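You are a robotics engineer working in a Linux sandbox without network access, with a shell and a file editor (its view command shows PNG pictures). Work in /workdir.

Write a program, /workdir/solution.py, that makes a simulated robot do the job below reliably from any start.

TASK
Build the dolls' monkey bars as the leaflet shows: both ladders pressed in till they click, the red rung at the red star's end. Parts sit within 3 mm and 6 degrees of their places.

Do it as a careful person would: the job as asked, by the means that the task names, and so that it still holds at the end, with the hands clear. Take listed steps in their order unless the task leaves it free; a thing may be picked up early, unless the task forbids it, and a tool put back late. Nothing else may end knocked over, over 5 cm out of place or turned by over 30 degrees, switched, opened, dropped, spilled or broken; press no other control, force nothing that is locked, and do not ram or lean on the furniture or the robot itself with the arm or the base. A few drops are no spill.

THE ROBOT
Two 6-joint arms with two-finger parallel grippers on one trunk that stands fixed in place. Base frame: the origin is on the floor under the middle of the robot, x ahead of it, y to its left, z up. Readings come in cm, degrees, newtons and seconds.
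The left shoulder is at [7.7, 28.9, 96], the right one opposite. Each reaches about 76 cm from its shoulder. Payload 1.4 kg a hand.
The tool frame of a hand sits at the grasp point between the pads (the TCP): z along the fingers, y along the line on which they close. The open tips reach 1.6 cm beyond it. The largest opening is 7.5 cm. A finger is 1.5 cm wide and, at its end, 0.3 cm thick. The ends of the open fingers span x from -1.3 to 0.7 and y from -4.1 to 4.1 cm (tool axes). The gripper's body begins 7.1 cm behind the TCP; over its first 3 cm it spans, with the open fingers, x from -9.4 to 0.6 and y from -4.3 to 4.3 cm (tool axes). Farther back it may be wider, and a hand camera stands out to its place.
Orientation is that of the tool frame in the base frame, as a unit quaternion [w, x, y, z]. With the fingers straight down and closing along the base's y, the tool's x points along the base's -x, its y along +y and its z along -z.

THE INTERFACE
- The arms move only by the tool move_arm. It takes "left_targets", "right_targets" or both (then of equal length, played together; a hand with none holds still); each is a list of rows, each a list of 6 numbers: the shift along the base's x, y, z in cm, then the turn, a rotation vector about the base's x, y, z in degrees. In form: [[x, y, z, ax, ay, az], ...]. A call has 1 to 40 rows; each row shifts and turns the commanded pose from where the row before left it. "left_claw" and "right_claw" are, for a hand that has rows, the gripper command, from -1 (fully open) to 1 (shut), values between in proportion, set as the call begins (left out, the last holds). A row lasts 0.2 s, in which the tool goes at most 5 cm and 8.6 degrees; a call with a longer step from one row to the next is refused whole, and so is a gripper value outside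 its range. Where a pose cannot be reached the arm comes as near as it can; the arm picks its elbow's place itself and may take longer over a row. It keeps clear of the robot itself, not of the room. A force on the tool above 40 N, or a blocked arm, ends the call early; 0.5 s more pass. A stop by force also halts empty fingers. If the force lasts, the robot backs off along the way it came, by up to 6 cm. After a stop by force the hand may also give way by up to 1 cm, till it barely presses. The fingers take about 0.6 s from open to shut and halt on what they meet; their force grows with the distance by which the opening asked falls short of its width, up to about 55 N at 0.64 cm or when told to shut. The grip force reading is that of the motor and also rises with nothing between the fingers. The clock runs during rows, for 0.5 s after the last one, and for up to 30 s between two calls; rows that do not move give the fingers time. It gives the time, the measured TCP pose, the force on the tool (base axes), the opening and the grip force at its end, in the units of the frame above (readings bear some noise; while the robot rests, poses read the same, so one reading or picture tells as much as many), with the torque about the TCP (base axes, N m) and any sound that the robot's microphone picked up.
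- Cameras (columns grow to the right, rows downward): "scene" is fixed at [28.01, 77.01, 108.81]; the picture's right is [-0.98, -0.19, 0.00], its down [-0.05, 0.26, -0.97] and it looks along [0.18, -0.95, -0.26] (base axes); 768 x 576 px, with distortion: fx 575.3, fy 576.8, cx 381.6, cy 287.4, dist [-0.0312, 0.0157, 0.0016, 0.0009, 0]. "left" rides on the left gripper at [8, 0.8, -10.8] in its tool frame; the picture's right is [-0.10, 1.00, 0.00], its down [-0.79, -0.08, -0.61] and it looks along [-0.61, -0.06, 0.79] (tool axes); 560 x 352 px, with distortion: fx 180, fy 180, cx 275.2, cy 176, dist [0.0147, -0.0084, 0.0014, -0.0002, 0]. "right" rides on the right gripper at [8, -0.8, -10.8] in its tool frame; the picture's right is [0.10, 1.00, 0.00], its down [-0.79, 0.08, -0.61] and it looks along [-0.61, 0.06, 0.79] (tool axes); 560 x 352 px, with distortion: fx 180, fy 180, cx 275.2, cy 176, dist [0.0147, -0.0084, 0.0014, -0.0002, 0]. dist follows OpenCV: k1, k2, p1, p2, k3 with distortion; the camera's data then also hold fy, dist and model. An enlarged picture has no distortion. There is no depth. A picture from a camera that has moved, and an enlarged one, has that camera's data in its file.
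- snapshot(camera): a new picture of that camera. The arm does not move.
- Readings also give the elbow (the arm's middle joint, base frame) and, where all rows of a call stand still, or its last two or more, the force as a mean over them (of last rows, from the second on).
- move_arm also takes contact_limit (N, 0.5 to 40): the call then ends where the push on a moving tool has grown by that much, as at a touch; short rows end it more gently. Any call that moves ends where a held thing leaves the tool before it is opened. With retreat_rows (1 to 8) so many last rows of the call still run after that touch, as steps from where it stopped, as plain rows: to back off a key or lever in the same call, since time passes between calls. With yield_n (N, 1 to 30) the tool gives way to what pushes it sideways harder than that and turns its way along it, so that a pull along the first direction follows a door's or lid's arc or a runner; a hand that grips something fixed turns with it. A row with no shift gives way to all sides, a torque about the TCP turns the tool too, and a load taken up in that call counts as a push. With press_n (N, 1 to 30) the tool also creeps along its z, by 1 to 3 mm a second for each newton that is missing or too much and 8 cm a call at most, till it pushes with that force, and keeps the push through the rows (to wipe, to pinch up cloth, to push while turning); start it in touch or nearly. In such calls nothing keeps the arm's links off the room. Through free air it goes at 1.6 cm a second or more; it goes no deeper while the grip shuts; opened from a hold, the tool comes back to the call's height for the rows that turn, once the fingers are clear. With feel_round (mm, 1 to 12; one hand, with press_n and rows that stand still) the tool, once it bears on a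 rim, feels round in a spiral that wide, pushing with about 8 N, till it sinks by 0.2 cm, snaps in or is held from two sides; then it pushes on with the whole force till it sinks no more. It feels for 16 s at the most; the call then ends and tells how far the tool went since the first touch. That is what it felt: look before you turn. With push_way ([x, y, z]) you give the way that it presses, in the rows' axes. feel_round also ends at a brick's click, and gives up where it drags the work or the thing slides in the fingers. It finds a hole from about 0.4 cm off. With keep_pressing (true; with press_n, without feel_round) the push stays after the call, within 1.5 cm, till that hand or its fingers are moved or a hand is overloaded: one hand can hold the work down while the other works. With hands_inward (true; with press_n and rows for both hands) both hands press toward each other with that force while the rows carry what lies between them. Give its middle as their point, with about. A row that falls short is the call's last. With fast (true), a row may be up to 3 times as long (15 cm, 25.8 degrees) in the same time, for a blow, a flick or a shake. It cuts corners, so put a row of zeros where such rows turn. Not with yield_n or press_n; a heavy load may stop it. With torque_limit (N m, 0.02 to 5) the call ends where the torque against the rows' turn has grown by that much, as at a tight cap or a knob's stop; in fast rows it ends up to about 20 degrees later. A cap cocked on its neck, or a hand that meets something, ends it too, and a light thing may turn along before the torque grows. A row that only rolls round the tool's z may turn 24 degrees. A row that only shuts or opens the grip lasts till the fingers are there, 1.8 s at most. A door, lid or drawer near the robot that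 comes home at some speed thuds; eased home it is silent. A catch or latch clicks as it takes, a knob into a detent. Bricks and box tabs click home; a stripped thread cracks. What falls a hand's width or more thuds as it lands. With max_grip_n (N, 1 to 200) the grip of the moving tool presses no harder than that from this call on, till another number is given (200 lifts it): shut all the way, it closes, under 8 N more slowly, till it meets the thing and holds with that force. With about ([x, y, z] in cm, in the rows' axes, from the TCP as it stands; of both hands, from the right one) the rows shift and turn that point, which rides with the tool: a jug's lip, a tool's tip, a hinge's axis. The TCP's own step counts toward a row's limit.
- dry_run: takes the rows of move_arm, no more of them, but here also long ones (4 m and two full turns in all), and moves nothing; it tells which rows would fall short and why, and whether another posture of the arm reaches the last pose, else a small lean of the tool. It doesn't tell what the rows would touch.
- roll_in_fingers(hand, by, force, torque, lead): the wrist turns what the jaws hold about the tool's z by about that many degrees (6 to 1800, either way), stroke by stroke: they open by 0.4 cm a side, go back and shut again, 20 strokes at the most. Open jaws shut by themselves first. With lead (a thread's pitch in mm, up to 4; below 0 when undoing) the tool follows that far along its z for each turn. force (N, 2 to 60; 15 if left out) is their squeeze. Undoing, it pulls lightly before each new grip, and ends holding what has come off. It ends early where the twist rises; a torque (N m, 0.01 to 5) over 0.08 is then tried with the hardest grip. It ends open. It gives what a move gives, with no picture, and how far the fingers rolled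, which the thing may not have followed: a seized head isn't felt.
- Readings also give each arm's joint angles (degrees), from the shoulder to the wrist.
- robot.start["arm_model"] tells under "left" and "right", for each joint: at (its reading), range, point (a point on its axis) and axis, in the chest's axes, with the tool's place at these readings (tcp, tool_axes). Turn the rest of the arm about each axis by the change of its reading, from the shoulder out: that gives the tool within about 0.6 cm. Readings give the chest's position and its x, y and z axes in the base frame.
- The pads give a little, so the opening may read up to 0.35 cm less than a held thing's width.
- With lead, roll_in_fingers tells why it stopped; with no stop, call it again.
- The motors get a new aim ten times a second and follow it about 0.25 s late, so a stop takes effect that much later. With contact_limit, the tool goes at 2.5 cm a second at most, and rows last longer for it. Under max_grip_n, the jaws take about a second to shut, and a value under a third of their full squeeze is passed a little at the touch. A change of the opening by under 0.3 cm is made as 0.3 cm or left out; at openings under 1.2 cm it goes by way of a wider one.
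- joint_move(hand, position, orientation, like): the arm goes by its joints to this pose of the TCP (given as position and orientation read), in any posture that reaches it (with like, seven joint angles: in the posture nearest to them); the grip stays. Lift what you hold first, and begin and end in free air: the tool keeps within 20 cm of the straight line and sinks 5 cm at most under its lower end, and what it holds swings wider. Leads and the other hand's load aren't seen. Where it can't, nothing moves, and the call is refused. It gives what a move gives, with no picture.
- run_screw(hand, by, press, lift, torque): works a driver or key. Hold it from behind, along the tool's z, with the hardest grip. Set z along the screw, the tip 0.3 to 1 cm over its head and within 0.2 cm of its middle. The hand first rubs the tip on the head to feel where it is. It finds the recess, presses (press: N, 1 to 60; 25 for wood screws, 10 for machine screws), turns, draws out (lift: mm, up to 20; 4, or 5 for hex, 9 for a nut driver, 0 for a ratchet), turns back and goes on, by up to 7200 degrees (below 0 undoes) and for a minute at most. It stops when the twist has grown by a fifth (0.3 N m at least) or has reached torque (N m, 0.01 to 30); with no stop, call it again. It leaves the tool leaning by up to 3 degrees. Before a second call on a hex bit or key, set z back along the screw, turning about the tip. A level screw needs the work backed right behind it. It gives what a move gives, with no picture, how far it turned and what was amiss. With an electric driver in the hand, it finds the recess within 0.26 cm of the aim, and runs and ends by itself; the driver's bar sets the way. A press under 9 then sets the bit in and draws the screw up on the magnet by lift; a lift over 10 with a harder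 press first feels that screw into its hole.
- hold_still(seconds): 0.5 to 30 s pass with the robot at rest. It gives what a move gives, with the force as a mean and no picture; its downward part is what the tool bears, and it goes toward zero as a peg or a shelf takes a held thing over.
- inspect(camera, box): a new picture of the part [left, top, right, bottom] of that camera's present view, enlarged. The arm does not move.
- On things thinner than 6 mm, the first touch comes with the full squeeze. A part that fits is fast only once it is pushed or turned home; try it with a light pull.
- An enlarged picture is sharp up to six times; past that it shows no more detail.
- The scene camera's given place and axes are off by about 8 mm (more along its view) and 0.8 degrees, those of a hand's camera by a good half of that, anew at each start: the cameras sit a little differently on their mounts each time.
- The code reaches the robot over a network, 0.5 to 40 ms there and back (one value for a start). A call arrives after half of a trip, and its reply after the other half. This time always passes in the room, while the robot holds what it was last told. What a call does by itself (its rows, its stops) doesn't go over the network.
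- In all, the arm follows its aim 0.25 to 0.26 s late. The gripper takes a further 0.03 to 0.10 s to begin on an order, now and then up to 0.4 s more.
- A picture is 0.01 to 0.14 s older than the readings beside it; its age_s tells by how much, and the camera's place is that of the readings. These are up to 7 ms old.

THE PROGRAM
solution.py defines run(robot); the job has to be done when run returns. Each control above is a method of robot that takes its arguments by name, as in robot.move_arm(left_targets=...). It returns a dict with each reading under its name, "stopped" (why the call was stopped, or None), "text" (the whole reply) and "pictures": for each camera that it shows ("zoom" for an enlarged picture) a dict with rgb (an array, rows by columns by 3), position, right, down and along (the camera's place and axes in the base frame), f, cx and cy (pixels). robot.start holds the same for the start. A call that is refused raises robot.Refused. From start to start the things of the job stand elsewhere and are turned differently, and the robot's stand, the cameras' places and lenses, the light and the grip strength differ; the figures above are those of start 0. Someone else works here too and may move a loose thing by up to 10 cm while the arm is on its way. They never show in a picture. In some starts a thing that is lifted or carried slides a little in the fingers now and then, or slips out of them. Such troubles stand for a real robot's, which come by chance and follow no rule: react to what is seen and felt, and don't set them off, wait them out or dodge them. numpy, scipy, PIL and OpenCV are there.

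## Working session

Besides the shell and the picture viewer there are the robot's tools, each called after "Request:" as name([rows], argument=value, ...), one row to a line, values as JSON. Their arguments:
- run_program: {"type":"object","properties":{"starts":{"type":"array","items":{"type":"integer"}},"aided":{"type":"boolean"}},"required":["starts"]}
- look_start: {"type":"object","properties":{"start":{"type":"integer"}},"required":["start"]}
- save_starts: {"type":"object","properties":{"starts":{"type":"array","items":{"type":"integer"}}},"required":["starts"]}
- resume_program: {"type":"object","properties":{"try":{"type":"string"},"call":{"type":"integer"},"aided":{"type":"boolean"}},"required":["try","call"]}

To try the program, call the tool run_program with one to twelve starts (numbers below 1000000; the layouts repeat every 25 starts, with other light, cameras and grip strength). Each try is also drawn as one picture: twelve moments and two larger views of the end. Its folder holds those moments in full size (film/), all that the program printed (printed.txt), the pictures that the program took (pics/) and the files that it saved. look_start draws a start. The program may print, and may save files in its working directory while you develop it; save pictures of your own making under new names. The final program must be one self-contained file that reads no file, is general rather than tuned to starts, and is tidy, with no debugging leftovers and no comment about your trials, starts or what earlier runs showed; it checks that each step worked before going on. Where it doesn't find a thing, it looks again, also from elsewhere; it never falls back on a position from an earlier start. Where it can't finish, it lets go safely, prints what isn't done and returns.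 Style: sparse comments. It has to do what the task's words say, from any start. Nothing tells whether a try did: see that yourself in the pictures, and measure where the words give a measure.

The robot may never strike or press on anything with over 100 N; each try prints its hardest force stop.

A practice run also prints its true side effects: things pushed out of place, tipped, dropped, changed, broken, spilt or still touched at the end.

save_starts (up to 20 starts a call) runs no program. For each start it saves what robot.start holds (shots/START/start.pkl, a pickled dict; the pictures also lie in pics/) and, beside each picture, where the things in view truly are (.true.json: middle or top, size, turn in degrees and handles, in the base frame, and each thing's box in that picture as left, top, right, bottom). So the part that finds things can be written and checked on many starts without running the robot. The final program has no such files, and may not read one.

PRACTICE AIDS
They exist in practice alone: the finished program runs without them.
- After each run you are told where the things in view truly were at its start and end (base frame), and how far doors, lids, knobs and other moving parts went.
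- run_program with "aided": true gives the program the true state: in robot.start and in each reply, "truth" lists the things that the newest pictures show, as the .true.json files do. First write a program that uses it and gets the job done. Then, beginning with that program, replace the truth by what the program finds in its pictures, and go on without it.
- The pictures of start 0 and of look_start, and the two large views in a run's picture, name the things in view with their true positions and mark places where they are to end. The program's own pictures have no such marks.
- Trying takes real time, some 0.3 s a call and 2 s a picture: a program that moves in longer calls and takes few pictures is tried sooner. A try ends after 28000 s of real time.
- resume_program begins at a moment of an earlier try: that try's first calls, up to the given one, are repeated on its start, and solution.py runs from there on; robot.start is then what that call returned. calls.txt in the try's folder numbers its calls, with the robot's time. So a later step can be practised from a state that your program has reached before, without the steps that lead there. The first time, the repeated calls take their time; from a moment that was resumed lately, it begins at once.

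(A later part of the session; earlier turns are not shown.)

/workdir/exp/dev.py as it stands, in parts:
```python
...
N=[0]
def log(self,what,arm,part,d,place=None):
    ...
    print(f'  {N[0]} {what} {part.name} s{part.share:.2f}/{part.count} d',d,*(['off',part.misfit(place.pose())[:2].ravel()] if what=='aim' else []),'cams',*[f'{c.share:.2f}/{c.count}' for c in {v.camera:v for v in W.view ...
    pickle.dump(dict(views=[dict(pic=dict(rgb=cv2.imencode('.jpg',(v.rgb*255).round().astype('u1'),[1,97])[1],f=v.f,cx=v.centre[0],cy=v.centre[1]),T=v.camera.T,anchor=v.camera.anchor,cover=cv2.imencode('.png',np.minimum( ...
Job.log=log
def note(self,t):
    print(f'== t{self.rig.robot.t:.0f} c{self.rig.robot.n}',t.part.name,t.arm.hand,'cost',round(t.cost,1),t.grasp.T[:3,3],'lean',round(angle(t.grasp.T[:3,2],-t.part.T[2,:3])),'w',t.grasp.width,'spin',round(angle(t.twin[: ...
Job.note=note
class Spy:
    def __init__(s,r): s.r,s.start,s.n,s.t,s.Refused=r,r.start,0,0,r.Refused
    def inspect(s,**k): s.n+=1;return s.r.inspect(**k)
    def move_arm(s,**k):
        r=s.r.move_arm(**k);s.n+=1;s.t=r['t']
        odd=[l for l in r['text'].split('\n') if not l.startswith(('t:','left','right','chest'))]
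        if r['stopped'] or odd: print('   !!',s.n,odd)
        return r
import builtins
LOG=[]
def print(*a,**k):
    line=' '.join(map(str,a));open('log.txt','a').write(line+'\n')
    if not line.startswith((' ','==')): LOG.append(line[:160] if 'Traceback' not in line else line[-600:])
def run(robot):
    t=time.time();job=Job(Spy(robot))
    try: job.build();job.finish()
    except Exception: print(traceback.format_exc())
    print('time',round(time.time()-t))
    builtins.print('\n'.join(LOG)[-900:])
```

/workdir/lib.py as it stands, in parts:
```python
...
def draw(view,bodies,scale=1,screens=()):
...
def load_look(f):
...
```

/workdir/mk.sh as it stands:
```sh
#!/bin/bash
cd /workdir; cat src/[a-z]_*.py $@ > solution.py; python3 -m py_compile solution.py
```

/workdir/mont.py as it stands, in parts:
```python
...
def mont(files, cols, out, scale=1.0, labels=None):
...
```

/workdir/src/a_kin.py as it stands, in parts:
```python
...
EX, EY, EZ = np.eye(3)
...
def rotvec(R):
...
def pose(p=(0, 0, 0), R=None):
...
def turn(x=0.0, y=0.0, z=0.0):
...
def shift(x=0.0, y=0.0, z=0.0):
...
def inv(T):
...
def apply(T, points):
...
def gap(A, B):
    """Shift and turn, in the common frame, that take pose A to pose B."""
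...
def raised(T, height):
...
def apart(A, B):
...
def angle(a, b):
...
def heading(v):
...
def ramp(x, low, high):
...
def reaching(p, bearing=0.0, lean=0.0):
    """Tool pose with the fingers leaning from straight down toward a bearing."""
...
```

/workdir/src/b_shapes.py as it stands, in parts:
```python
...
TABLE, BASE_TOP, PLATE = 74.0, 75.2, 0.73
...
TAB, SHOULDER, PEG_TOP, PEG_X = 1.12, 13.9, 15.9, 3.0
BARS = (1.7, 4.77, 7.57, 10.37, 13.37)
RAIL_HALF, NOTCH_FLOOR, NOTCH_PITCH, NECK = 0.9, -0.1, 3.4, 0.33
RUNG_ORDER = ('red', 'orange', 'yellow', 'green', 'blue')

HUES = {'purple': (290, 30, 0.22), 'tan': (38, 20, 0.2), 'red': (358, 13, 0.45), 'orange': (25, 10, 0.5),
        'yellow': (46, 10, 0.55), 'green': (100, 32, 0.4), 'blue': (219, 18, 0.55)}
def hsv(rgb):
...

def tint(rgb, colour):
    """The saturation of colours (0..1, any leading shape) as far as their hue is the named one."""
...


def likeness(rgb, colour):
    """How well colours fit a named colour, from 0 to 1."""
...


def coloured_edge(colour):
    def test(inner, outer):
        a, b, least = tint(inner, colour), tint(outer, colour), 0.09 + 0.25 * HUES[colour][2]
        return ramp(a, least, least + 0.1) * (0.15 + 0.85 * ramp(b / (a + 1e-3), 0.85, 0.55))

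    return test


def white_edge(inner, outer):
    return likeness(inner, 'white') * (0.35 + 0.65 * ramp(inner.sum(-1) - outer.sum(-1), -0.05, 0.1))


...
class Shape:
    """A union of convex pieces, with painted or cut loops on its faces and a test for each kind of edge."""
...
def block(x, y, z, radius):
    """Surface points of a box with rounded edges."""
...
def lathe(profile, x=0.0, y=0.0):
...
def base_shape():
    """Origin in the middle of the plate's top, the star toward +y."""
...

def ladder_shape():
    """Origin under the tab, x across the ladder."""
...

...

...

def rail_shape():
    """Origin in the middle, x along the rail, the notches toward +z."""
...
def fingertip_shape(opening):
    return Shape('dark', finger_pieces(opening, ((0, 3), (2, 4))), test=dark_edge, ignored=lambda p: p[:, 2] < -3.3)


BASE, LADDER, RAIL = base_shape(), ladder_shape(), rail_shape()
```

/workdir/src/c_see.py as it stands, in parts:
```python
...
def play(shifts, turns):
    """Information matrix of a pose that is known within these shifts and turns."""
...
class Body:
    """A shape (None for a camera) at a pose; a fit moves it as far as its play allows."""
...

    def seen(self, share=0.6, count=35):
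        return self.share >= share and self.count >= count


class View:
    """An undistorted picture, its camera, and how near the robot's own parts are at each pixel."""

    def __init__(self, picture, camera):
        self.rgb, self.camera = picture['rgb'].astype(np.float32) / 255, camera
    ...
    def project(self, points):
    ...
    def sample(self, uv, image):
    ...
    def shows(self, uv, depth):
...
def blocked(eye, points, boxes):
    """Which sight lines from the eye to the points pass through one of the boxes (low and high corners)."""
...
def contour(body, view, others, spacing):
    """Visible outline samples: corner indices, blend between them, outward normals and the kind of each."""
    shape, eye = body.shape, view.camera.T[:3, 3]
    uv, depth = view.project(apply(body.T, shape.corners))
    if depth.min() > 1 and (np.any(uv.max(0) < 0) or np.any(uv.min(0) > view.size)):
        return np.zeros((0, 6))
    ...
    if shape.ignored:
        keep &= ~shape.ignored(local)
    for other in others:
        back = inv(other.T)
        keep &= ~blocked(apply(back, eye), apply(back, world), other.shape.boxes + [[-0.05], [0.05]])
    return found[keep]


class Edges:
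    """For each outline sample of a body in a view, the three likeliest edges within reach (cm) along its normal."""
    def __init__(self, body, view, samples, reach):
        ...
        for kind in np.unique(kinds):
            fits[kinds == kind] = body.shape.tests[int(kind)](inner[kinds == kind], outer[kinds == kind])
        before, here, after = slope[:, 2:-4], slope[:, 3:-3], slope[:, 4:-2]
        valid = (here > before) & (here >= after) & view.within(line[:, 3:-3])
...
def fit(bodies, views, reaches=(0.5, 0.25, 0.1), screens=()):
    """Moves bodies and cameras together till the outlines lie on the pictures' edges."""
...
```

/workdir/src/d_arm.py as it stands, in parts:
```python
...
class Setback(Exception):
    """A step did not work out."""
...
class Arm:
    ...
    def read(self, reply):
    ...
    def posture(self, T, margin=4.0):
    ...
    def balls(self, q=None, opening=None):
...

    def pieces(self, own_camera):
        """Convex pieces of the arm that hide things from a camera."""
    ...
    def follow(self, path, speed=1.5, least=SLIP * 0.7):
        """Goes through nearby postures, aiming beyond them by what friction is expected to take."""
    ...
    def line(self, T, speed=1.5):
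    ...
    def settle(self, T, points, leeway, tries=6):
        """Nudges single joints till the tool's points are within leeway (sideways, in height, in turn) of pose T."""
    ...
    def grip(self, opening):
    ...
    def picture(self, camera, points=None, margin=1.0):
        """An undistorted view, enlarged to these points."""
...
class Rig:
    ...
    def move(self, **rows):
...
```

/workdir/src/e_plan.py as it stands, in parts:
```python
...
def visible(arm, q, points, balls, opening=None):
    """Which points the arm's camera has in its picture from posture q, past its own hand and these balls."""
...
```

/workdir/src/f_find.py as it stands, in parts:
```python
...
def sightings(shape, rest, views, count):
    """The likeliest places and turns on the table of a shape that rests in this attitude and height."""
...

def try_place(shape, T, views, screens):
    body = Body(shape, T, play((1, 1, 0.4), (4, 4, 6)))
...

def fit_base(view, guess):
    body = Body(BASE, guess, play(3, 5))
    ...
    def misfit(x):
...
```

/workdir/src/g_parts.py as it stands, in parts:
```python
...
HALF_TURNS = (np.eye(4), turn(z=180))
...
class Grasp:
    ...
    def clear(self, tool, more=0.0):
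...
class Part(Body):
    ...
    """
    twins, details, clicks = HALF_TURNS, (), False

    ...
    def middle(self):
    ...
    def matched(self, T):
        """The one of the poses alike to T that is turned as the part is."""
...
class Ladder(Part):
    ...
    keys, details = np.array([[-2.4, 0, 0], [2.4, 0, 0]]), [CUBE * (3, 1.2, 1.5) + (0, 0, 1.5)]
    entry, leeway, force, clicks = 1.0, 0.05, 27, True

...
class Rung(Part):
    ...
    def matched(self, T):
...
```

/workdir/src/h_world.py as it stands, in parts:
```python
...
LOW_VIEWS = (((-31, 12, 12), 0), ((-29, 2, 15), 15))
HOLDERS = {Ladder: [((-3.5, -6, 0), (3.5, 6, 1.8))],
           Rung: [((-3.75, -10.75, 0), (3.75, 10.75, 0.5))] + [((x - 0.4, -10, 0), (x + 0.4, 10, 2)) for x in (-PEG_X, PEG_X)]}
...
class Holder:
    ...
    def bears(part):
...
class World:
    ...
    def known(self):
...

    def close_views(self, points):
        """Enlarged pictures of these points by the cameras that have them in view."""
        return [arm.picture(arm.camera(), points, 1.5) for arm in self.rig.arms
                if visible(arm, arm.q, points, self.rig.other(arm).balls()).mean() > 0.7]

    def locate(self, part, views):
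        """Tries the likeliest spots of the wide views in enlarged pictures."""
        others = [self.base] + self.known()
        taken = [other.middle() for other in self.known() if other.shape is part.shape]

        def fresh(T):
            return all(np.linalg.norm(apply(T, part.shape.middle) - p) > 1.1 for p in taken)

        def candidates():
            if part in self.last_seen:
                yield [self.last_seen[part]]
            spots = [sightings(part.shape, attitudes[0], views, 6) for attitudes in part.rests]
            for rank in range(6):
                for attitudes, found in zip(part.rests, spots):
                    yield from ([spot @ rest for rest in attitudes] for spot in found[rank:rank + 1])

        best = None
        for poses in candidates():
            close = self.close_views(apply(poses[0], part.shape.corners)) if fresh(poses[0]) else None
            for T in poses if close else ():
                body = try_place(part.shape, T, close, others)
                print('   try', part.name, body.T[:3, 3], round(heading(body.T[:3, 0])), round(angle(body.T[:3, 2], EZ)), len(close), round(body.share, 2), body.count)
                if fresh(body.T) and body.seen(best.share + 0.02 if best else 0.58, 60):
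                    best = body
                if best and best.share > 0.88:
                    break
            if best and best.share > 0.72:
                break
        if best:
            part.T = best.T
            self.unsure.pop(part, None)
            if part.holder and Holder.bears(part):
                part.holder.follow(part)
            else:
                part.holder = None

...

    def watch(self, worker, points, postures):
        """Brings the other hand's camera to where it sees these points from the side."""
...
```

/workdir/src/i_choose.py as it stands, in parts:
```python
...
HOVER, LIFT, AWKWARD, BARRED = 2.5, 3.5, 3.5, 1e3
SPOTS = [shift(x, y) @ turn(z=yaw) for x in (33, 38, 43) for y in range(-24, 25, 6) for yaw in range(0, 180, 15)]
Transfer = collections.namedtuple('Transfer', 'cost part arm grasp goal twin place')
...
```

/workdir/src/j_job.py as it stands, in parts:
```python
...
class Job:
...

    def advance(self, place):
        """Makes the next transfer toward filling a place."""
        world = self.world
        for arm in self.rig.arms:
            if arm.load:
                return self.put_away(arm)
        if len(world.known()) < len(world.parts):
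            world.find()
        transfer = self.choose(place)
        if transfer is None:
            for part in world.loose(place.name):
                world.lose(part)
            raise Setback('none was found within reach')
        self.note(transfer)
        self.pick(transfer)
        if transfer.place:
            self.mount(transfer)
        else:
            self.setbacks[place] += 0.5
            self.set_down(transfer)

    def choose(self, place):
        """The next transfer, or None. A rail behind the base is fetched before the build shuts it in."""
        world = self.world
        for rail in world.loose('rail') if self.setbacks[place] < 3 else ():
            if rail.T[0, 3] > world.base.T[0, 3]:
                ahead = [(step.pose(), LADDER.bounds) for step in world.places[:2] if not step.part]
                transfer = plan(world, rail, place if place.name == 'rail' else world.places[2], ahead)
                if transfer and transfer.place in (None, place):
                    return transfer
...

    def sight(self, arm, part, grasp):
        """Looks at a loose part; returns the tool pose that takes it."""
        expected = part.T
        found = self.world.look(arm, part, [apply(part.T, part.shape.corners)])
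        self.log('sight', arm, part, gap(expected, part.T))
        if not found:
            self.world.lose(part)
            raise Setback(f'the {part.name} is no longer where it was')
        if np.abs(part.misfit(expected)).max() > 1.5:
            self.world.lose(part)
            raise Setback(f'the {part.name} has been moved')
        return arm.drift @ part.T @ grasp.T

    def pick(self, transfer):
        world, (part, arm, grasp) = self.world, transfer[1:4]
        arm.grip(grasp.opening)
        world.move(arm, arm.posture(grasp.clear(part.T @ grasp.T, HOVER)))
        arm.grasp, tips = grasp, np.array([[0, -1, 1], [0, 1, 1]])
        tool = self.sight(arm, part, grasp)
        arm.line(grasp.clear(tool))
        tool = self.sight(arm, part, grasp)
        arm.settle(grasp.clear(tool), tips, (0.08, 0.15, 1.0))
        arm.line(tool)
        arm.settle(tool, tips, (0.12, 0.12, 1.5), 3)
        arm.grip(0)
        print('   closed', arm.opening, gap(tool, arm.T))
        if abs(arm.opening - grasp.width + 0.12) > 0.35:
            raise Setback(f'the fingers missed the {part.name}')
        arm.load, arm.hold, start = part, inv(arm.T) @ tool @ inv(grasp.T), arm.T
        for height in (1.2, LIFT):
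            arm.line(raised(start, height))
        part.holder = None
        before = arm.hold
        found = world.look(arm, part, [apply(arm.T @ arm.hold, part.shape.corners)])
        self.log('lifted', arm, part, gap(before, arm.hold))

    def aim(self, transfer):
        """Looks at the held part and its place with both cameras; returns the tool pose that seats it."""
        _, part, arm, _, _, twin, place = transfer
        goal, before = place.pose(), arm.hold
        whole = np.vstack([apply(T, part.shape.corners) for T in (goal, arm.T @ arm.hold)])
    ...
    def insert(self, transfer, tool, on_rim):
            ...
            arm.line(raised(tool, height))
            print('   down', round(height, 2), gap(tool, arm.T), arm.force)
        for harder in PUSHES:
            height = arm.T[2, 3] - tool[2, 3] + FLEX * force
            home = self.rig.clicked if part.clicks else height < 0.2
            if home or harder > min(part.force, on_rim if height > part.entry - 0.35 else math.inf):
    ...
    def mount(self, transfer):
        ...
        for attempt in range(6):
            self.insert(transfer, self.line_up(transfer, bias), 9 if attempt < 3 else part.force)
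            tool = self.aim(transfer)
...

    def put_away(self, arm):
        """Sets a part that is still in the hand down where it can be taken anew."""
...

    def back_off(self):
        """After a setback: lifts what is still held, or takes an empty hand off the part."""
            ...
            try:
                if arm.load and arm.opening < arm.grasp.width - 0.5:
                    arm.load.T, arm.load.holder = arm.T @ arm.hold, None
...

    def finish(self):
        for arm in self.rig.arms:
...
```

```bash
cd /workdir && cat > ed.py <<'E'
def sub(f,a,b):
    import glob
    f=glob.glob(f'/workdir/src/{f}_*.py')[0] if len(f)==1 else f
    s=open(f).read(); assert s.count(a)==1,(f,s.count(a),a); open(f,'w').write(s.replace(a,b))
def between(f,a,b,new):
    "replace from the start of a up to (not including) b; b None = end"
    import glob
    f=glob.glob(f'/workdir/src/{f}_*.py')[0] if len(f)==1 else f
    s=open(f).read(); assert s.count(a)==1,(f,s.count(a),a)
    i=s.index(a); j=len(s) if b is None else s.index(b,i+1)
    open(f,'w').write(s[:i]+new+s[j:])
E
python3 - <<'E'
exec(open('/workdir/ed.py').read())
sub('b',"'purple': (290, 30, 0.22)","'purple': (297, 32, 0.22)")
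between('b','def tint(','def likeness','''def hue_gap(hue, colour):
    return np.abs((hue - HUES[colour][0] + 180) % 360 - 180)


def tint(rgb, colour, slack=0):
    """The saturation of colours (0..1, any leading shape) as far as their hue is the named one."""
    (hue, sat, val), width = hsv(rgb), HUES[colour][1] + slack
    return ramp(hue_gap(hue, colour), width * 1.3, width * 0.8) * sat * ramp(val, 0.06, 0.14)


''')
sub('b',"a, b, least = tint(inner, colour), tint(outer, colour), 0.09 + 0.25 * HUES[colour][2]","a, b, least = tint(inner, colour, 12), tint(outer, colour, 12), 0.05 + 0.25 * HUES[colour][2]")
between('b','def ladder_shape','def rail_shape','''def ladder_shape(*rows):
    """Origin under the tab, x across the ladder; one ladder at each of these y."""
    thick, wide, inner, sill, pitch, window = (-0.59, 0.59), 3.65, 2.35, 2.32, 2.8, 2.1
    stiles = [block((s * inner, s * wide), thick, (TAB, SHOULDER), 0.19) for s in (-1, 1)]
    lows = [TAB] + [sill + k * pitch + window for k in range(4)]
    highs = [sill + k * pitch for k in range(4)] + [SHOULDER]
    bars = [block((-wide, wide), thick, z, 0.19) for z in zip(lows, highs)]
    pegs = [lathe([(SHOULDER - 0.3, 0.41), (PEG_TOP - 0.17, 0.41), (PEG_TOP, 0.3)], x) for x in (-PEG_X, PEG_X)]
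    tab = block((-2.4, 2.4), (-0.6, 0.6), (0, TAB + 0.3), 0.12)

    def ignored(p, height):
        """The windows' round corners, and the tab where a holder may hide it."""
        x, z = np.abs(p[:, 0]), (p[:, 2] - sill) % pitch
        corner = (x > inner - 0.55) & (x < inner + 0.2) & ((z < 0.55) | (z > window - 0.55))
        return corner & (p[:, 2] > sill - 0.2) & (p[:, 2] < SHOULDER - 0.6) | (p[:, 2] < TAB - 0.02) & (height < TABLE + 2)

    return Shape('purple', [piece + [0, y, 0] for y in rows for piece in stiles + bars + pegs + [tab]], ignored=ignored)


''')
sub('b',"ignored=lambda p: p[:, 2] < -3.3)","ignored=lambda p, _: p[:, 2] < -3.3)")
sub('b',"BASE, LADDER, RAIL = base_shape(), ladder_shape(), rail_shape()","BASE, LADDER, LADDER_PAIR, RAIL = base_shape(), ladder_shape(0), ladder_shape(*LADDER_ROWS), rail_shape()")
sub('b',"BARS = (1.7, 4.77, 7.57, 10.37, 13.37)","BARS, LADDER_ROWS = (1.7, 4.77, 7.57, 10.37, 13.37), (-3.4, 3.4)")
sub('c',"shape.ignored(local)","shape.ignored(local, world[:, 2])")
sub('c','''    def seen(self, share=0.6, count=35):
        return self.share >= share and self.count >= count
''','''    def seen(self, share=0.6, count=35):
        return self.share >= share and self.count >= count

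    def merit(self):
        """The share of the outline that was found, less for little of it in view and for straying from the anchor."""
        stray = gap(self.anchor, self.T)
        return self.share * self.count / (self.count + 10) - 0.004 * stray @ self.freedom @ stray
''')
between('f','def try_place','def fit_base','''def resting(T, rests):
    """The pose most like T of a thing that lies in one of these attitudes."""
    def pose_of(rest):
        spin = T[:3, :3] @ rest[:3, :3].T
        turned = turn(z=math.degrees(math.atan2(spin[1, 0] - spin[0, 1], spin[0, 0] + spin[1, 1]))) @ rest
        return pose(np.r_[T[:2, 3], rest[2, 3]], turned[:3, :3])

    return min(map(pose_of, rests), key=lambda other: np.dot(apart(other, T), (10, 1)))


def on_table(rests):
    """Gives the poses to try around that of a thing that lies in one of these attitudes."""
    steps = [shift(x) for x in (1, -1, 2, -2, 3.4, -3.4)] + [shift(y=y) for y in (1.2, -1.2)]
    steps += [turn(z=by) for by in (9, -9, 20, -20)]

    def seeds(T):
        spot = resting(T, rests) @ inv(min(rests, key=lambda rest: np.linalg.norm(rest[2] - T[2])))
        rest = inv(spot) @ resting(T, rests)
        return [spot @ other for other in rests] + [spot @ step @ rest for step in steps]

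    return seeds


def in_air(middle):
    """Gives the poses to try around that of a thing that may have any attitude."""
    axes = [sign * axis for axis in np.eye(3) for sign in (-1, 1)]
    steps = [pose(1.3 * axis) for axis in axes] + [turn(*(size * axis)) for size in (10, 24) for axis in axes]
    return lambda T: [T @ pose(middle) @ step @ pose(-middle) for step in steps + [shift(3.4), shift(-3.4)]]


def try_place(shape, T, freedom, views, screens):
    body = Body(shape, T, freedom)
    for view in views:
        view.camera.T = view.camera.anchor
    fit([body], views, (1.2, 0.7, 0.4, 0.1), screens)
    return body


def hunt(best, seeds, views, screens):
    """Fits a body anew from the seeds around its best pose so far, for as long as that helps."""
    for _ in range(4):
        start = best
        for T in seeds(start.T):
            best = max(best, try_place(best.shape, T, best.freedom, views, screens), key=Body.merit)
            if best.merit() > 0.88:
                return best
        if best.merit() < start.merit() + 0.04:
            break
    return best


def has_colour(body, views):
    """Whether a rung's hue is nearer to its own than to any other rung's."""
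    points = apply(body.T, np.outer(np.linspace(-1.8, 1.8, 25), EX))
    rgb = np.vstack([view.sample(view.project(points)[0], view.rgb)[view.shows(*view.project(points))] for view in views])
    hue, sat, val = hsv(rgb)
    weights = sat * (1.03 - val)
    return min(RUNG_ORDER, key=lambda colour: weights @ np.minimum(hue_gap(hue, colour), 25)) == body.shape.colour


''')
between('h','    def close_views','    def watch','''    def close_views(self, points):
        """Enlarged pictures of these points by the cameras that have them in view."""
        return [arm.picture(arm.camera(), points, 2.5) for arm in self.rig.arms
                if visible(arm, arm.q, points, self.rig.other(arm).balls()).mean() > 0.7]

    def search(self, shape, rests, views, hint=None):
        """Tries the likeliest spots of the wide views in enlarged pictures; returns the shape's pose or None."""
        others, best = [self.base] + self.known(), None
        taken = [other.middle() for other in self.known() if other.shape is shape]

        def fresh(T):
            return all(np.linalg.norm(apply(T, shape.middle) - p) > 1.1 for p in taken)

        def candidates():
            if hint is not None:
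                yield from ((resting(hint, group), group) for group in rests if apart(resting(hint, group), hint)[1] < 30)
            spots = [sightings(shape, group[0], views, 6) for group in rests]
            for rank in range(6):
                yield from ((spot @ group[0], group) for group, found in zip(rests, spots) for spot in found[rank:rank + 1])

        for T, group in candidates():
            close = self.close_views(apply(T, shape.corners)) if fresh(T) else None
            if not close:
                continue
            body = try_place(shape, T, LYING, close, others)
            first = body.merit()
            if body.merit() > 0.2 and (body.merit() < 0.88 or len(group) > 1):
                body = hunt(body, on_table(group), close, others)
            print('   try', shape.colour, T[:3, 3], round(first, 2), '->', body.T[:3, 3], round(heading(body.T[:3, 0])), round(angle(body.T[:3, 2], EZ)), len(close), round(body.share, 2), body.count, round(body.merit(), 2))
            if fresh(body.T) and body.merit() > (best.merit() if best else 0.6) and (
                    shape.colour not in RUNG_ORDER or has_colour(body, close)):
                best = body
                self.views = close
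            if best and best.merit() > 0.72:
                break
        return best and best.T

    def find(self, views=()):
        """Looks for the lost parts from one pair of lookouts after another."""
        views, ladders = list(views), self.parts[:2]
        for (x, y, z), bearing, lean in LOOKOUTS:
            for arm in self.rig.arms:
                q = arm.posture(reaching((x, y * arm.side, z), bearing * arm.side, lean))
                if self.room(arm)(q) > 0:
                    self.move(arm, q)
            views += [arm.picture(arm.camera()) for arm in self.rig.arms]
            if all(ladder.T is None for ladder in ladders):
                pair = self.search(LADDER_PAIR, [Ladder.rests[0][:1]], views)
                for ladder, row in zip(ladders, LADDER_ROWS if pair is not None else ()):
                    self.found(ladder, pair @ shift(y=row))
            for part in self.parts:
                T = self.search(part.shape, part.rests, views, self.last_seen.get(part)) if part.T is None else None
                if T is not None:
                    self.found(part, T)
            if len(self.known()) == len(self.parts):
                break
        self.unsure.clear()

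    def found(self, part, T):
        part.T = T
        self.unsure.pop(part, None)
        if part.holder and Holder.bears(part):
            part.holder.follow(part)
        else:
            part.holder = None

    def look(self, arm, part, spots, both=False):
        """Fits a part and the build in new pictures of some spots; tells whether the part was seen."""
        cameras = {viewer: viewer.camera() for viewer in (arm, self.rig.other(arm))[:1 + both]}
        views = [viewer.picture(camera, points) for viewer, camera in cameras.items() for points in spots
                 if visible(viewer, viewer.q, points, self.rig.other(viewer).balls()).mean() > 0.2]
        built = [other for other in self.known() if other.place and other is not part and both]
        for other in built:
            other.anchor, other.freedom = other.matched(other.place.pose()), play(0.06, 0.4) if other.clicks else play(0.12, 1)
        if part is arm.load or both:
            part.T = part.anchor = arm.T @ arm.hold if part is arm.load else part.T
            part.freedom, seeds = play(0.6, 4), in_air(part.shape.middle)
        else:
            rests = min(part.rests, key=lambda group: np.dot(apart(resting(part.T, group), part.T), (10, 1)))
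            part.anchor, part.freedom, seeds = resting(part.T, rests), LYING, on_table(rests)
        bodies = [part] + built + [self.base] * both
        before, screens = {body: body.T for body in bodies}, [b for b in [self.base] + self.known() if b not in bodies]
        fit(bodies, views, (0.8, 0.4, 0.2, 0.1), screens)
        if views and part.merit() < 0.74:
            for body in bodies[1:]:
                body.T = body.T if body.seen(0.7) else before[body]
            best = hunt(part, seeds, views, bodies[1:] + screens)
            part.T, part.anchor = best.T, best.anchor
            for camera in cameras.values():
                camera.T = camera.anchor
            fit(bodies, views, (0.4, 0.2, 0.1), screens)
        for body in bodies:
            body.T = body.T if body.seen(0.55) else before[body]
        arm.drift = cameras[arm].anchor @ inv(cameras[arm].T) if cameras[arm].seen(0.5) else np.eye(4)
        if part is arm.load and part.seen(0.55):
            arm.hold = inv(arm.T) @ arm.drift @ part.T
        self.views = views
        return part.seen(0.55)

''')
sub('h',"HOLDERS = {Ladder","LYING = play((1, 1, 0.3), (1.5, 1.5, 6))\nHOLDERS = {Ladder")
E
python3 - <<'E'
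exec(open('/workdir/lib.py').read())
for run,n in (('018_start4',8),('018_start4',7),('018_start4',1),('018_start4',3),('018_start4',5),('018_start2',12),('018_start2',51)):
    B,V=load_look(f'/workdir/runs/{run}/look{n:03d}.pkl')
    for v in V:v.camera.T=v.camera.anchor
    name='orange rung' if n==51 else 'ladder'
    eye=V[0].camera.T
    part=min([b for b in B if b.name==name],key=lambda b:abs(apply(inv(eye),b.T[:3,3])[0]))
    held=len(V)>1;others=[b for b in B if b is not part];t=time.time()
    rests=Ladder.rests[0]
    body=try_place(part.shape,part.T if held else resting(part.T,rests),play(.6,4) if held else LYING,V,others)
    print(n,body.T[:3,3],rotvec(body.T),round(body.share,2),round(body.merit(),2))
    body=hunt(body,in_air(part.shape.middle) if held else on_table(rests),V,others)
    print('   ',body.T[:3,3],rotvec(body.T),round(body.share,2),round(body.merit(),2),round(time.time()-t,1))
E
```

```text
8 [ 57.32 -10.63  76.85] [-0.54  0.9  -0.11] 0.89 0.88
    [ 57.32 -10.63  76.85] [-0.54  0.9  -0.11] 0.89 0.88 2.0
7 [ 55.98 -10.42  78.7 ] [1.9  6.17 1.08] 0.94 0.92
    [ 55.82 -10.4   78.73] [1.87 6.11 1.  ] 0.95 0.92 0.2
1 [71.52 28.7  74.66] [ 0.41  0.64 10.1 ] 0.67 0.62
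    [74.98 29.3  74.68] [ 0.07  0.17 13.39] 0.89 0.83 1.1
3 [71.43 28.34 74.85] [ 0.62 -1.18 18.53] 0.72 0.64
    [71.4  28.24 74.86] [ 0.16 -0.86 19.42] 0.85 0.79 0.8
5 [72.56 27.6  74.67] [ 0.52 -0.99  5.23] 0.81 0.76
    [71.6  27.47 74.87] [ 0.1  -0.26  5.08] 0.82 0.78 0.4
12 [50.16 28.45 74.68] [ -1.31  -0.08 174.58] 0.85 0.81
    [50.43 28.43 74.69] [ -0.81  -0.16 174.91] 0.87 0.83 0.4
51 [56.38  3.19 90.69] [ 0.19 -0.69 -0.55] 0.82 0.76
    [56.38  3.17 90.69] [24.16 -0.77 -0.4 ] 0.82 0.76 0.7
```

```bash
cd /workdir && python3 - <<'E'
exec(open('/workdir/ed.py').read())
between('b','def coloured_edge','def white_edge','''def coloured_edge(colour):
    floor, least = 0.03 if colour == 'purple' else 0.15, 0.05 + 0.25 * HUES[colour][2]

    def test(inner, outer):
        a, b = tint(inner, colour, 12), tint(outer, colour, 12)
        return ramp(a, least, least + 0.1) * np.maximum(floor, ramp(b / (a + 1e-3), 0.85, 0.55))

    return test


''')
sub('c','''    """Visible outline samples: corner indices, blend between them, outward normals and the kind of each."""''','''    """Visible outline samples: corner indices, blend between them, outward normals and the kind of each.

    The kind is 0 on the silhouette, or -1 where that lies against a thing of the same colour; marks count from 1.
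    """''')
sub('c','''        keep &= ~blocked(apply(back, eye), apply(back, world), other.shape.boxes + [[-0.05], [0.05]])
''','''        keep &= ~blocked(apply(back, eye), apply(back, world), other.shape.boxes + [[-0.05], [0.05]])
        if other.shape.colour == shape.colour:
            against = blocked(apply(back, eye), apply(back, 9 * world - 8 * eye), other.shape.boxes + [[-0.2], [0.2]])
            found[against & (found[:, 5] == 0), 5] = -1
''')
sub('c','''            fits[kinds == kind] = body.shape.tests[int(kind)](inner[kinds == kind], outer[kinds == kind])
''','''            test, these = body.shape.tests[max(int(kind), 0)], kinds == kind
            fits[these] = test(inner[these], outer[these]) if kind >= 0 else 0.3 * test(inner[these], 0 * outer[these])
''')
E
cat > t.py <<'E'
exec(open('/workdir/lib.py').read())
ims=[]
for run,n in (('018_start4',8),('018_start4',7),('018_start4',1),('018_start4',3),('018_start4',5),('018_start2',12),('018_start2',15),('018_start2',5)):
    B,V=load_look(f'/workdir/runs/{run}/look{n:03d}.pkl')
    for v in V:v.camera.T=v.camera.anchor
    name='orange rung' if n==51 else 'ladder'
    eye=V[0].camera.T
    part=min([b for b in B if b.name==name],key=lambda b:abs(apply(inv(eye),b.T[:3,3])[0]))
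    held=len(V)>1;others=[b for b in B if b is not part];t=time.time()
    rests=Ladder.rests[0]
    body=try_place(part.shape,part.T if held else resting(part.T,rests),play(.6,4) if held else LYING,V,others)
    print(n,body.T[:3,3],rotvec(body.T),round(body.share,2),round(body.merit(),2))
    body=hunt(body,in_air(part.shape.middle) if held else on_table(rests),V,others)
    print('   ',body.T[:3,3],rotvec(body.T),round(body.share,2),round(body.merit(),2),round(time.time()-t,1))
    body=try_place(part.shape,body.T,body.freedom,V,others)
    if not held: ims.append(draw(V[0],[body],screens=others))
mont(ims,3,'v/a.png')
E
python3 t.py
```

```text
8 [ 57.28 -10.63  76.87] [-0.56  0.87 -0.16] 0.88 0.87
    [ 57.28 -10.63  76.87] [-0.56  0.87 -0.16] 0.88 0.87 2.2
7 [ 55.97 -10.41  78.71] [1.89 6.17 1.05] 0.9 0.88
    [ 55.81 -10.4   78.73] [1.86 6.11 0.99] 0.92 0.89 0.2
1 [70.47 28.48 74.72] [ 0.35 -0.08 10.23] 0.35 0.31
    [71.31 28.32 74.81] [-0.04  0.04 18.41] 0.77 0.7 0.9
3 [71.39 28.34 74.86] [ 0.74 -0.77 18.28] 0.68 0.61
    [71.54 28.41 74.87] [ 0.43 -1.21 19.14] 0.77 0.71 0.9
5 [72.49 27.63 74.65] [ 0.71 -0.73  5.27] 0.6 0.56
    [71.37 28.38 74.85] [ 0.5  -0.93 18.68] 0.77 0.71 1.3
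12 [50.17 28.45 74.68] [ -1.28  -0.08 174.57] 0.85 0.81
    [50.38 28.44 74.68] [ -0.63  -0.18 174.88] 0.87 0.83 0.5
15 [56.34 10.08 78.72] [  2.79  -0.74 179.79] 0.94 0.93
    [56.34 10.08 78.72] [  2.79  -0.74 179.79] 0.94 0.93 0.2
5 [49.69 21.59 74.67] [ -0.24  -0.31 175.68] 0.95 0.91
    [49.69 21.59 74.67] [ -0.24  -0.31 175.68] 0.95 0.91 0.1
```

View /workdir/v/a.png

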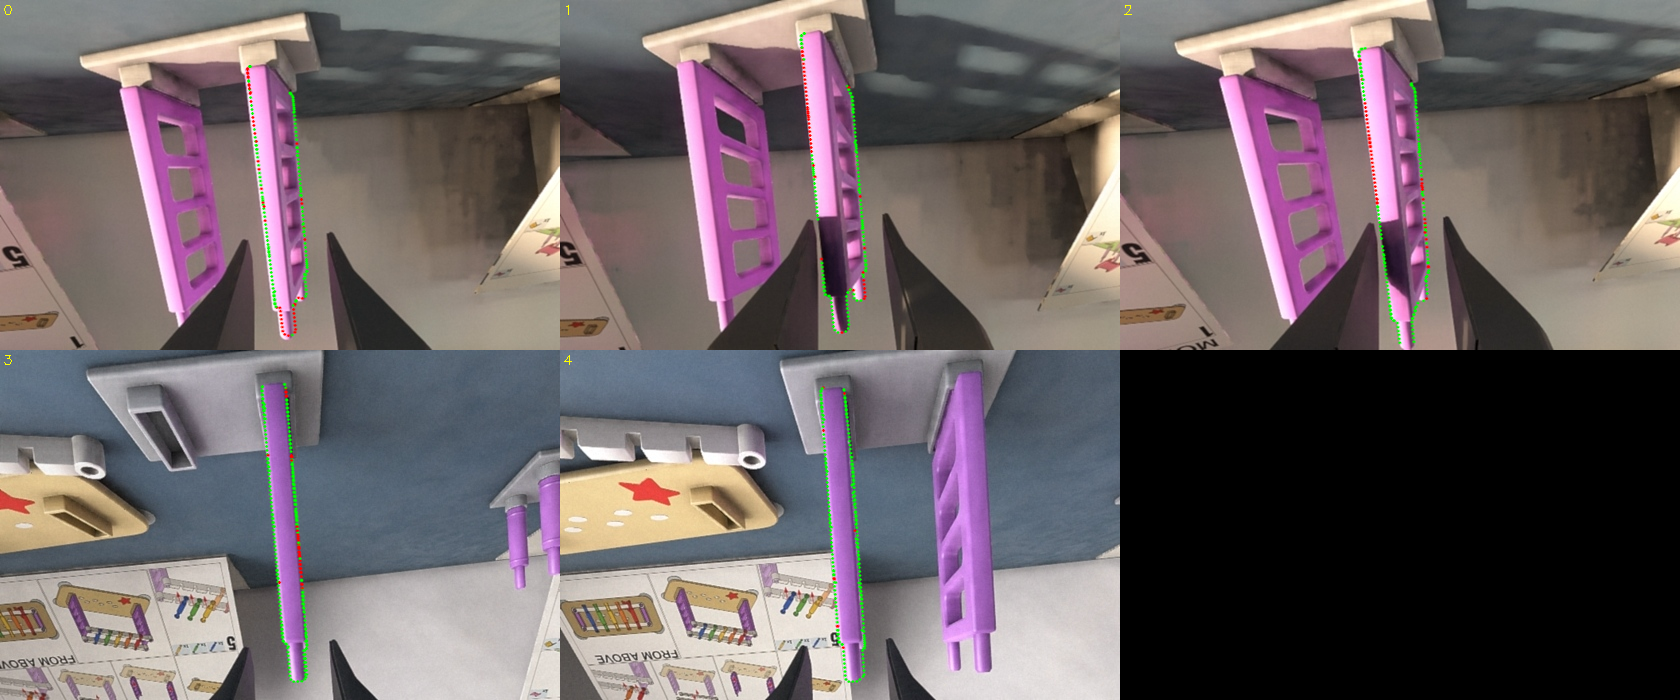

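```bash
cd /workdir && python3 - <<'E'
exec(open('/workdir/ed.py').read())
between('j','    def advance','    def choose','''    def advance(self, place):
        """Makes the next transfer toward filling a place."""
        world, holding = self.world, [arm for arm in self.rig.arms if arm.load]
        if not holding and len(world.known()) < len(world.parts):
            world.find()
        transfer = self.go_on(holding[0], place) if holding else self.choose(place)
        if transfer is None:
            for part in world.loose(place.name) if not holding else ():
                world.lose(part)
            raise Setback('no way was found to bring it there')
        self.note(transfer)
        if not holding:
            self.pick(transfer)
        if transfer.place:
            self.mount(transfer)
        else:
            self.setbacks[place] += 0.5
            self.set_down(transfer)

    def go_on(self, arm, place):
        """A transfer for a part that is still in the hand: every other time it is set down to be taken anew."""
        world, part, grasp = self.world, arm.load, copy.copy(arm.grasp)
        world.look(arm, part, [apply(arm.T @ arm.hold, part.shape.corners)])
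        grasp.T, part.T = inv(arm.hold), arm.T @ arm.hold
        ways, own = [(0, arm, grasp)], next(step for step in world.places if step.name == part.name and not step.part)
        direct = deliver(part, ways, place.pose(), world.obstacles([part]), place) if own is place else None
        return direct if direct and int(self.setbacks[place]) % 2 else stopover(world, part, ways, own) or direct

''')
between('j','    def sight','    def aim','''    def sight(self, arm, part, grasp):
        """Looks at a loose part; returns the tool pose that takes it."""
        expected = part.T
        found = self.world.look(arm, part, [apply(part.T, part.shape.corners)])
        self.log('sight', arm, part, gap(expected, part.T))
        if not found or np.abs(part.misfit(expected)).max() > 1.5:
            self.world.lose(part)
            raise Setback(f'the {part.name} is no longer where it was')
        return arm.drift @ part.T @ grasp.T

    def approach(self, arm, part, grasp):
        """Looks at a part from a distance and aslant, then brings the open fingers before it."""
        world, tool, room = self.world, part.T @ grasp.T, self.world.room(arm)
        pivot = pose(part.middle())
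        outposts = [arm.posture(pivot @ turn(z=by) @ inv(pivot) @ grasp.clear(tool, 7)) for by in part.slants]
        outpost = next((q for q in outposts if q is not None and room(q) > 0.5), None)
        if outpost is not None:
            world.move(arm, outpost)
            tool = self.sight(arm, part, grasp)
        world.move(arm, arm.posture(grasp.clear(tool, HOVER)))

    def pick(self, transfer):
        world, (part, arm, grasp) = self.world, transfer[1:4]
        arm.grip(grasp.opening)
        self.approach(arm, part, grasp)
        tool, tips = self.sight(arm, part, grasp), np.array([[0, -1, 1], [0, 1, 1]])
        arm.grasp = grasp
        arm.line(grasp.clear(tool))
        tool = self.sight(arm, part, grasp)
        arm.settle(grasp.clear(tool), tips, (0.08, 0.15, 1.0))
        arm.line(tool)
        arm.settle(tool, tips, (0.12, 0.12, 1.5), 3)
        arm.grip(0)
        print('   closed', arm.opening, gap(tool, arm.T))
        if abs(arm.opening - grasp.width + 0.12) > 0.35:
            raise Setback(f'the fingers missed the {part.name}')
        arm.load, arm.hold, start = part, inv(arm.T) @ tool @ inv(grasp.T), arm.T
        for height in (1.2, LIFT):
            arm.line(raised(start, height))
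        part.holder = None
        before = arm.hold
        found = world.look(arm, part, [apply(arm.T @ arm.hold, part.shape.corners)])
        self.log('lifted', arm, part, gap(before, arm.hold))
        if not found and arm.empty():
            raise Setback(f'the {part.name} did not come along')

''')
sub('j','''            print('   down', round(height, 2), gap(tool, arm.T), arm.force)
''','''            print('   down', round(height, 2), gap(tool, arm.T), arm.force)
            if arm.T[2, 3] - tool[2, 3] > max(height + 1.1, part.entry - 0.3):
                break
''')
sub('j',"self.line_up(transfer, bias), 9 if attempt < 3 else part.force)","self.line_up(transfer, bias), part.force * (0.35 if attempt < 3 else 1))")
between('j','    def put_away','    def back_off','')
sub('j',"if arm.load and arm.opening < arm.grasp.width - 0.5:","if arm.load and arm.empty():")
between('j','    def finish','    def log','''    def let_go(self, arm):
        """Sets down what a hand still holds."""
        transfer = self.go_on(arm, None)
        if transfer:
            self.set_down(transfer)

    def finish(self):
        for arm in self.rig.arms:
            try:
                if arm.load:
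                    self.let_go(arm)
                self.world.park(arm)
            except Setback as setback:
                print(f'the {arm.hand} arm is not parked: {setback}')
        missing = [place.name for place in self.world.places if place.part is None]
        print('Not done: ' + ', '.join(missing or ['everything']) if missing or not self.world.places else 'Done.')

''')
sub('d','''    def pieces(self, own_camera):''','''    def empty(self):
        return self.opening < self.grasp.width - 0.5

    def pieces(self, own_camera):''')
sub('g',"twins, details, clicks = HALF_TURNS, (), False","twins, details, slants, clicks = HALF_TURNS, (), (0,), False")
sub('g',"entry, leeway, force, clicks = 1.0, 0.05, 27, True","entry, leeway, force, slants, clicks = 1.0, 0.05, 27, (-25, 25, -15, 15, 0), True")
sub('i',"for x in (33, 38, 43) for y","for x in (33, 38, 43, 49, 55) for y")
s=open('exp/dev.py').read()
s=s.replace("Job.note=note\n","""Job.note=note
_survey=World.survey
def survey(W):
    _survey(W);print('  base',W.base.T[:3,3],round(heading(W.base.T[:3,0]),1),*[a.offsets for a in W.rig.arms])
World.survey=survey
_search=World.search
M=[0]
def search(W,shape,rests,views,hint=None):
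    V=[];cv=W.close_views
    def spy(p):
        c=cv(p);V.extend(c);return c
    W.close_views=spy;T=_search(W,shape,rests,views,hint);del W.close_views;M[0]+=1
    print('  search',M[0],shape.colour,len(shape.pieces),None if T is None else T[:3,3])
    dump(f'search{M[0]:03d}.pkl',V[:12],[(getattr(b,'name','base'),b.T) for b in [W.base]+W.known()],T=T,colour=shape.colour,pieces=len(shape.pieces))
    return T
World.search=search
_find=World.find
def find(W,views=()):
    if views: dump('survey.pkl',views,[('base',W.base.T)])
    _find(W,views)
World.find=find
""")
i=s.index("    pickle.dump(dict(views");j=s.index("Job.log=log")
s=s[:i]+"""    dump(f'look{N[0]:03d}.pkl',W.views,[(getattr(b,'name','base'),b.T) for b in bodies],what=what,part=bodies.index(part) if part in bodies else None)
def dump(f,views,bodies,**k):
    pickle.dump(dict(views=[dict(pic=dict(rgb=cv2.imencode('.jpg',(v.rgb*255).round().astype('u1'),[1,97])[1],f=v.f,cx=v.centre[0],cy=v.centre[1]),T=v.camera.T,anchor=v.camera.anchor,cover=cv2.imencode('.png',np.minimum(v.cover*4,255).astype('u1'))[1]) for v in views],bodies=bodies,**k),open(f,'wb'))
"""+s[j:]
open('exp/dev.py','w').write(s)
E
./mk.sh exp/dev.py; df -h /workdir | tail -1; du -sh runs/018_start1
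```

```text
/dev/vda        252G  2.7G   79G   4% /
96M	runs/018_start1
```

Request:
run_program(starts=[4,12,16,19])

```text
start 4: the program ran to its end; ended at 569 s after 616 calls; force stops 0; side effects: none; picture: runs/019_start4/film.png
truly, at the start (base frame, cm): notched rail middle [44.0, 19.6, 74.9], turned -60.0 degrees; notched rail middle [34.7, -11.8, 74.9], turned -42.0 degrees; red rung middle [52.9, -34.4, 75.6], turned -114.0 degrees; orange rung middle [58.1, -22.4, 75.6], turned -114.0 degrees; yellow rung middle [51.1, -38.5, 75.6], turned -114.0 degrees; green rung middle [56.4, -26.5, 75.6], turned -114.0 degrees; blue rung middle [54.6, -30.5, 75.6], turned -114.0 degrees; end ladder middle [70.1, 28.8, 82.6], turned -70.0 degrees; end ladder middle [72.4, 22.5, 82.6], turned -70.0 degrees; rung holder middle [54.6, -30.4, 75.0], turned -114.0 degrees
truly, at the end (base frame, cm): notched rail middle [59.8, 0.0, 90.1], turned -90.0 degrees; notched rail middle [53.8, -0.1, 90.1], turned -90.0 degrees; red rung middle [56.8, 6.8, 90.4], turned -90.0 degrees; orange rung middle [56.8, 3.3, 90.4], turned -90.0 degrees; yellow rung middle [56.8, -0.1, 90.4], turned -89.0 degrees; green rung middle [56.7, -3.5, 90.4], turned -89.0 degrees; blue rung middle [56.7, -6.9, 90.4], turned -89.0 degrees; end ladder middle [56.8, -10.2, 83.2], turned -90.0 degrees; end ladder middle [56.8, 10.2, 83.2], turned -90.0 degrees; rung holder middle [54.5, -30.6, 75.0], turned -114.0 degrees; tower roof middle [50.3, 53.5, 76.9], turned -93.0 degrees; tower post middle [62.0, 50.0, 79.2], turned -90.0 degrees
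ladder: the ladder is no longer where it was
Done.
time 573

start 12: the program ran to its end; ended at 570 s after 598 calls; force stops 0; side effects: none; picture: runs/019_start12/film.png
truly, at the start (base frame, cm): notched rail middle [37.1, 17.4, 74.9], turned -128.0 degrees; notched rail middle [41.5, -17.5, 74.9], turned 106.0 degrees; red rung middle [54.4, -36.4, 75.6], turned -95.0 degrees; orange rung middle [55.6, -23.4, 75.6], turned -95.0 degrees; yellow rung middle [54.0, -41.0, 75.6], turned -95.0 degrees; green rung middle [55.2, -27.8, 75.6], turned -95.0 degrees; blue rung middle [54.8, -32.2, 75.6], turned -95.0 degrees; end ladder middle [56.8, 28.9, 82.6], turned -127.0 degrees; end ladder middle [52.7, 23.4, 82.6], turned -127.0 degrees; rung holder middle [54.8, -32.1, 75.0], turned -95.0 degrees; ladder holder middle [54.7, 26.2, 74.9], turned -127.0 degrees
truly, at the end (base frame, cm): notched rail middle [53.8, 0.0, 90.1], turned 90.0 degrees; notched rail middle [59.8, 0.0, 90.1], turned 90.0 degrees; red rung middle [56.8, 6.7, 90.4], turned -90.0 degrees; orange rung middle [56.9, 3.3, 90.4], turned -90.0 degrees; yellow rung middle [56.9, 0.0, 90.4], turned -90.0 degrees; green rung middle [56.8, -3.5, 90.4], turned -90.0 degrees; blue rung middle [56.9, -6.8, 90.4], turned -90.0 degrees; end ladder middle [56.8, -10.2, 83.2], turned -90.0 degrees; end ladder middle [56.8, 10.2, 83.2], turned -90.0 degrees; rung holder middle [54.8, -32.2, 75.0], turned -95.0 degrees; tower roof middle [50.3, 53.5, 76.9], turned -93.0 degrees; ladder holder middle [54.7, 26.2, 74.9], turned -127.0 degrees; tower post middle [62.0, 50.0, 79.2], turned -90.0 degrees
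rail: the rail is no longer where it was
blue rung: the held blue rung was not seen
Done.
time 550

start 16: the program ran to its end; ended at 730 s after 830 calls; force stops 0; side effects: none; picture: runs/019_start16/film.png
truly, at the start (base frame, cm): notched rail middle [44.8, 5.0, 74.9], turned -152.0 degrees; notched rail middle [68.8, -6.6, 74.9], turned -91.0 degrees; red rung middle [51.8, -23.2, 75.6], turned -85.0 degrees; orange rung middle [50.7, -10.2, 75.6], turned -85.0 degrees; yellow rung middle [52.2, -27.7, 75.6], turned -85.0 degrees; green rung middle [51.1, -14.6, 75.6], turned -85.0 degrees; blue rung middle [51.4, -18.9, 75.6], turned -85.0 degrees; end ladder middle [53.3, 25.4, 82.6], turned -118.0 degrees; end ladder middle [50.1, 19.4, 82.6], turned -118.0 degrees; rung holder middle [51.4, -18.9, 75.0], turned -85.0 degrees; tower roof middle [55.3, 53.5, 76.9], turned -93.0 degrees; ladder holder middle [51.7, 22.4, 74.9], turned -118.0 degrees; tower post middle [67.0, 50.0, 79.2], turned -90.0 degrees
truly, at the end (base frame, cm): notched rail middle [58.8, 0.0, 90.1], turned -90.0 degrees; notched rail middle [64.8, 0.0, 90.1], turned -90.0 degrees; red rung middle [61.7, 6.8, 90.4], turned -89.0 degrees; orange rung middle [61.7, 3.4, 90.4], turned -90.0 degrees; yellow rung middle [61.8, 0.0, 90.4], turned -90.0 degrees; green rung middle [61.7, -3.4, 90.4], turned -90.0 degrees; blue rung middle [61.8, -6.8, 90.4], turned -90.0 degrees; end ladder middle [61.8, -10.2, 83.2], turned -90.0 degrees; end ladder middle [61.8, 10.2, 83.2], turned -90.0 degrees; rung holder middle [51.4, -19.1, 75.0], turned -85.0 degrees; ladder holder middle [51.7, 22.4, 74.9], turned -118.0 degrees; tower roof middle [55.3, 53.5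, 76.9], turned -93.0 degrees
ladder: the ladder is no longer where it was
blue rung: a straight move is out of reach
blue rung: no way was found to bring it there
blue rung: no way was found to bring it there
blue rung: no way was found to bring it there
blue rung: no way was found to bring it there
blue rung: no way was found to bring it there
blue rung: no way was found to bring it there
Done.
time 736

start 19: the program ran to its end; ended at 522 s after 554 calls; force stops 0; side effects: none; picture: runs/019_start19/film.png
truly, at the start (base frame, cm): notched rail middle [37.3, 2.8, 74.9], turned -101.0 degrees; notched rail middle [39.5, -25.2, 74.9], turned -121.0 degrees; red rung middle [56.2, -41.5, 75.6], turned -86.0 degrees; orange rung middle [55.3, -28.5, 75.6], turned -86.0 degrees; yellow rung middle [56.5, -46.0, 75.6], turned -86.0 degrees; green rung middle [55.6, -32.8, 75.6], turned -86.0 degrees; blue rung middle [55.9, -37.2, 75.6], turned -86.0 degrees; end ladder middle [56.2, 13.5, 82.6], turned -88.0 degrees; end ladder middle [56.5, 6.7, 82.6], turned -88.0 degrees; tower roof middle [50.3, 43.5, 76.9], turned -93.0 degrees; rung holder middle [55.9, -37.2, 75.0], turned -86.0 degrees; tower post middle [62.0, 40.0, 79.2], turned -90.0 degrees; tower post middle [62.0, 46.0, 79.2], turned -90.0 degrees; post holder middle [64.8, 43.0, 74.8], turned -90.0 degrees; tower post middle [67.6, 40.0, 79.2], turned -90.0 degrees; tower deck middle [44.8, 70.0, 74.4], turned -88.0 degrees
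truly, at the end (base frame, cm): notched rail middle [59.9, -10.0, 90.1], turned -90.0 degrees; notched rail middle [53.9, -10.0, 90.1], turned -90.0 degrees; red rung middle [56.9, -3.2, 90.4], turned -90.0 degrees; orange rung middle [56.8, -6.6, 90.4], turned -90.0 degrees; yellow rung middle [56.9, -10.0, 90.4], turned -90.0 degrees; green rung middle [56.9, -13.4, 90.4], turned -91.0 degrees; blue rung middle [56.9, -16.8, 90.4], turned -90.0 degrees; end ladder middle [56.8, 0.2, 83.2], turned -90.0 degrees; end ladder middle [56.8, -20.2, 83.2], turned -90.0 degrees; tower roof middle [50.3, 43.5, 76.9], turned -93.0 degrees; rung holder middle [55.9, -37.4, 75.0], turned -86.0 degrees; tower post middle [62.0, 40.0, 79.2], turned -90.0 degrees; tower post middle [62.0, 46.0, 79.2], turned -90.0 degrees
Done.
time 491
```

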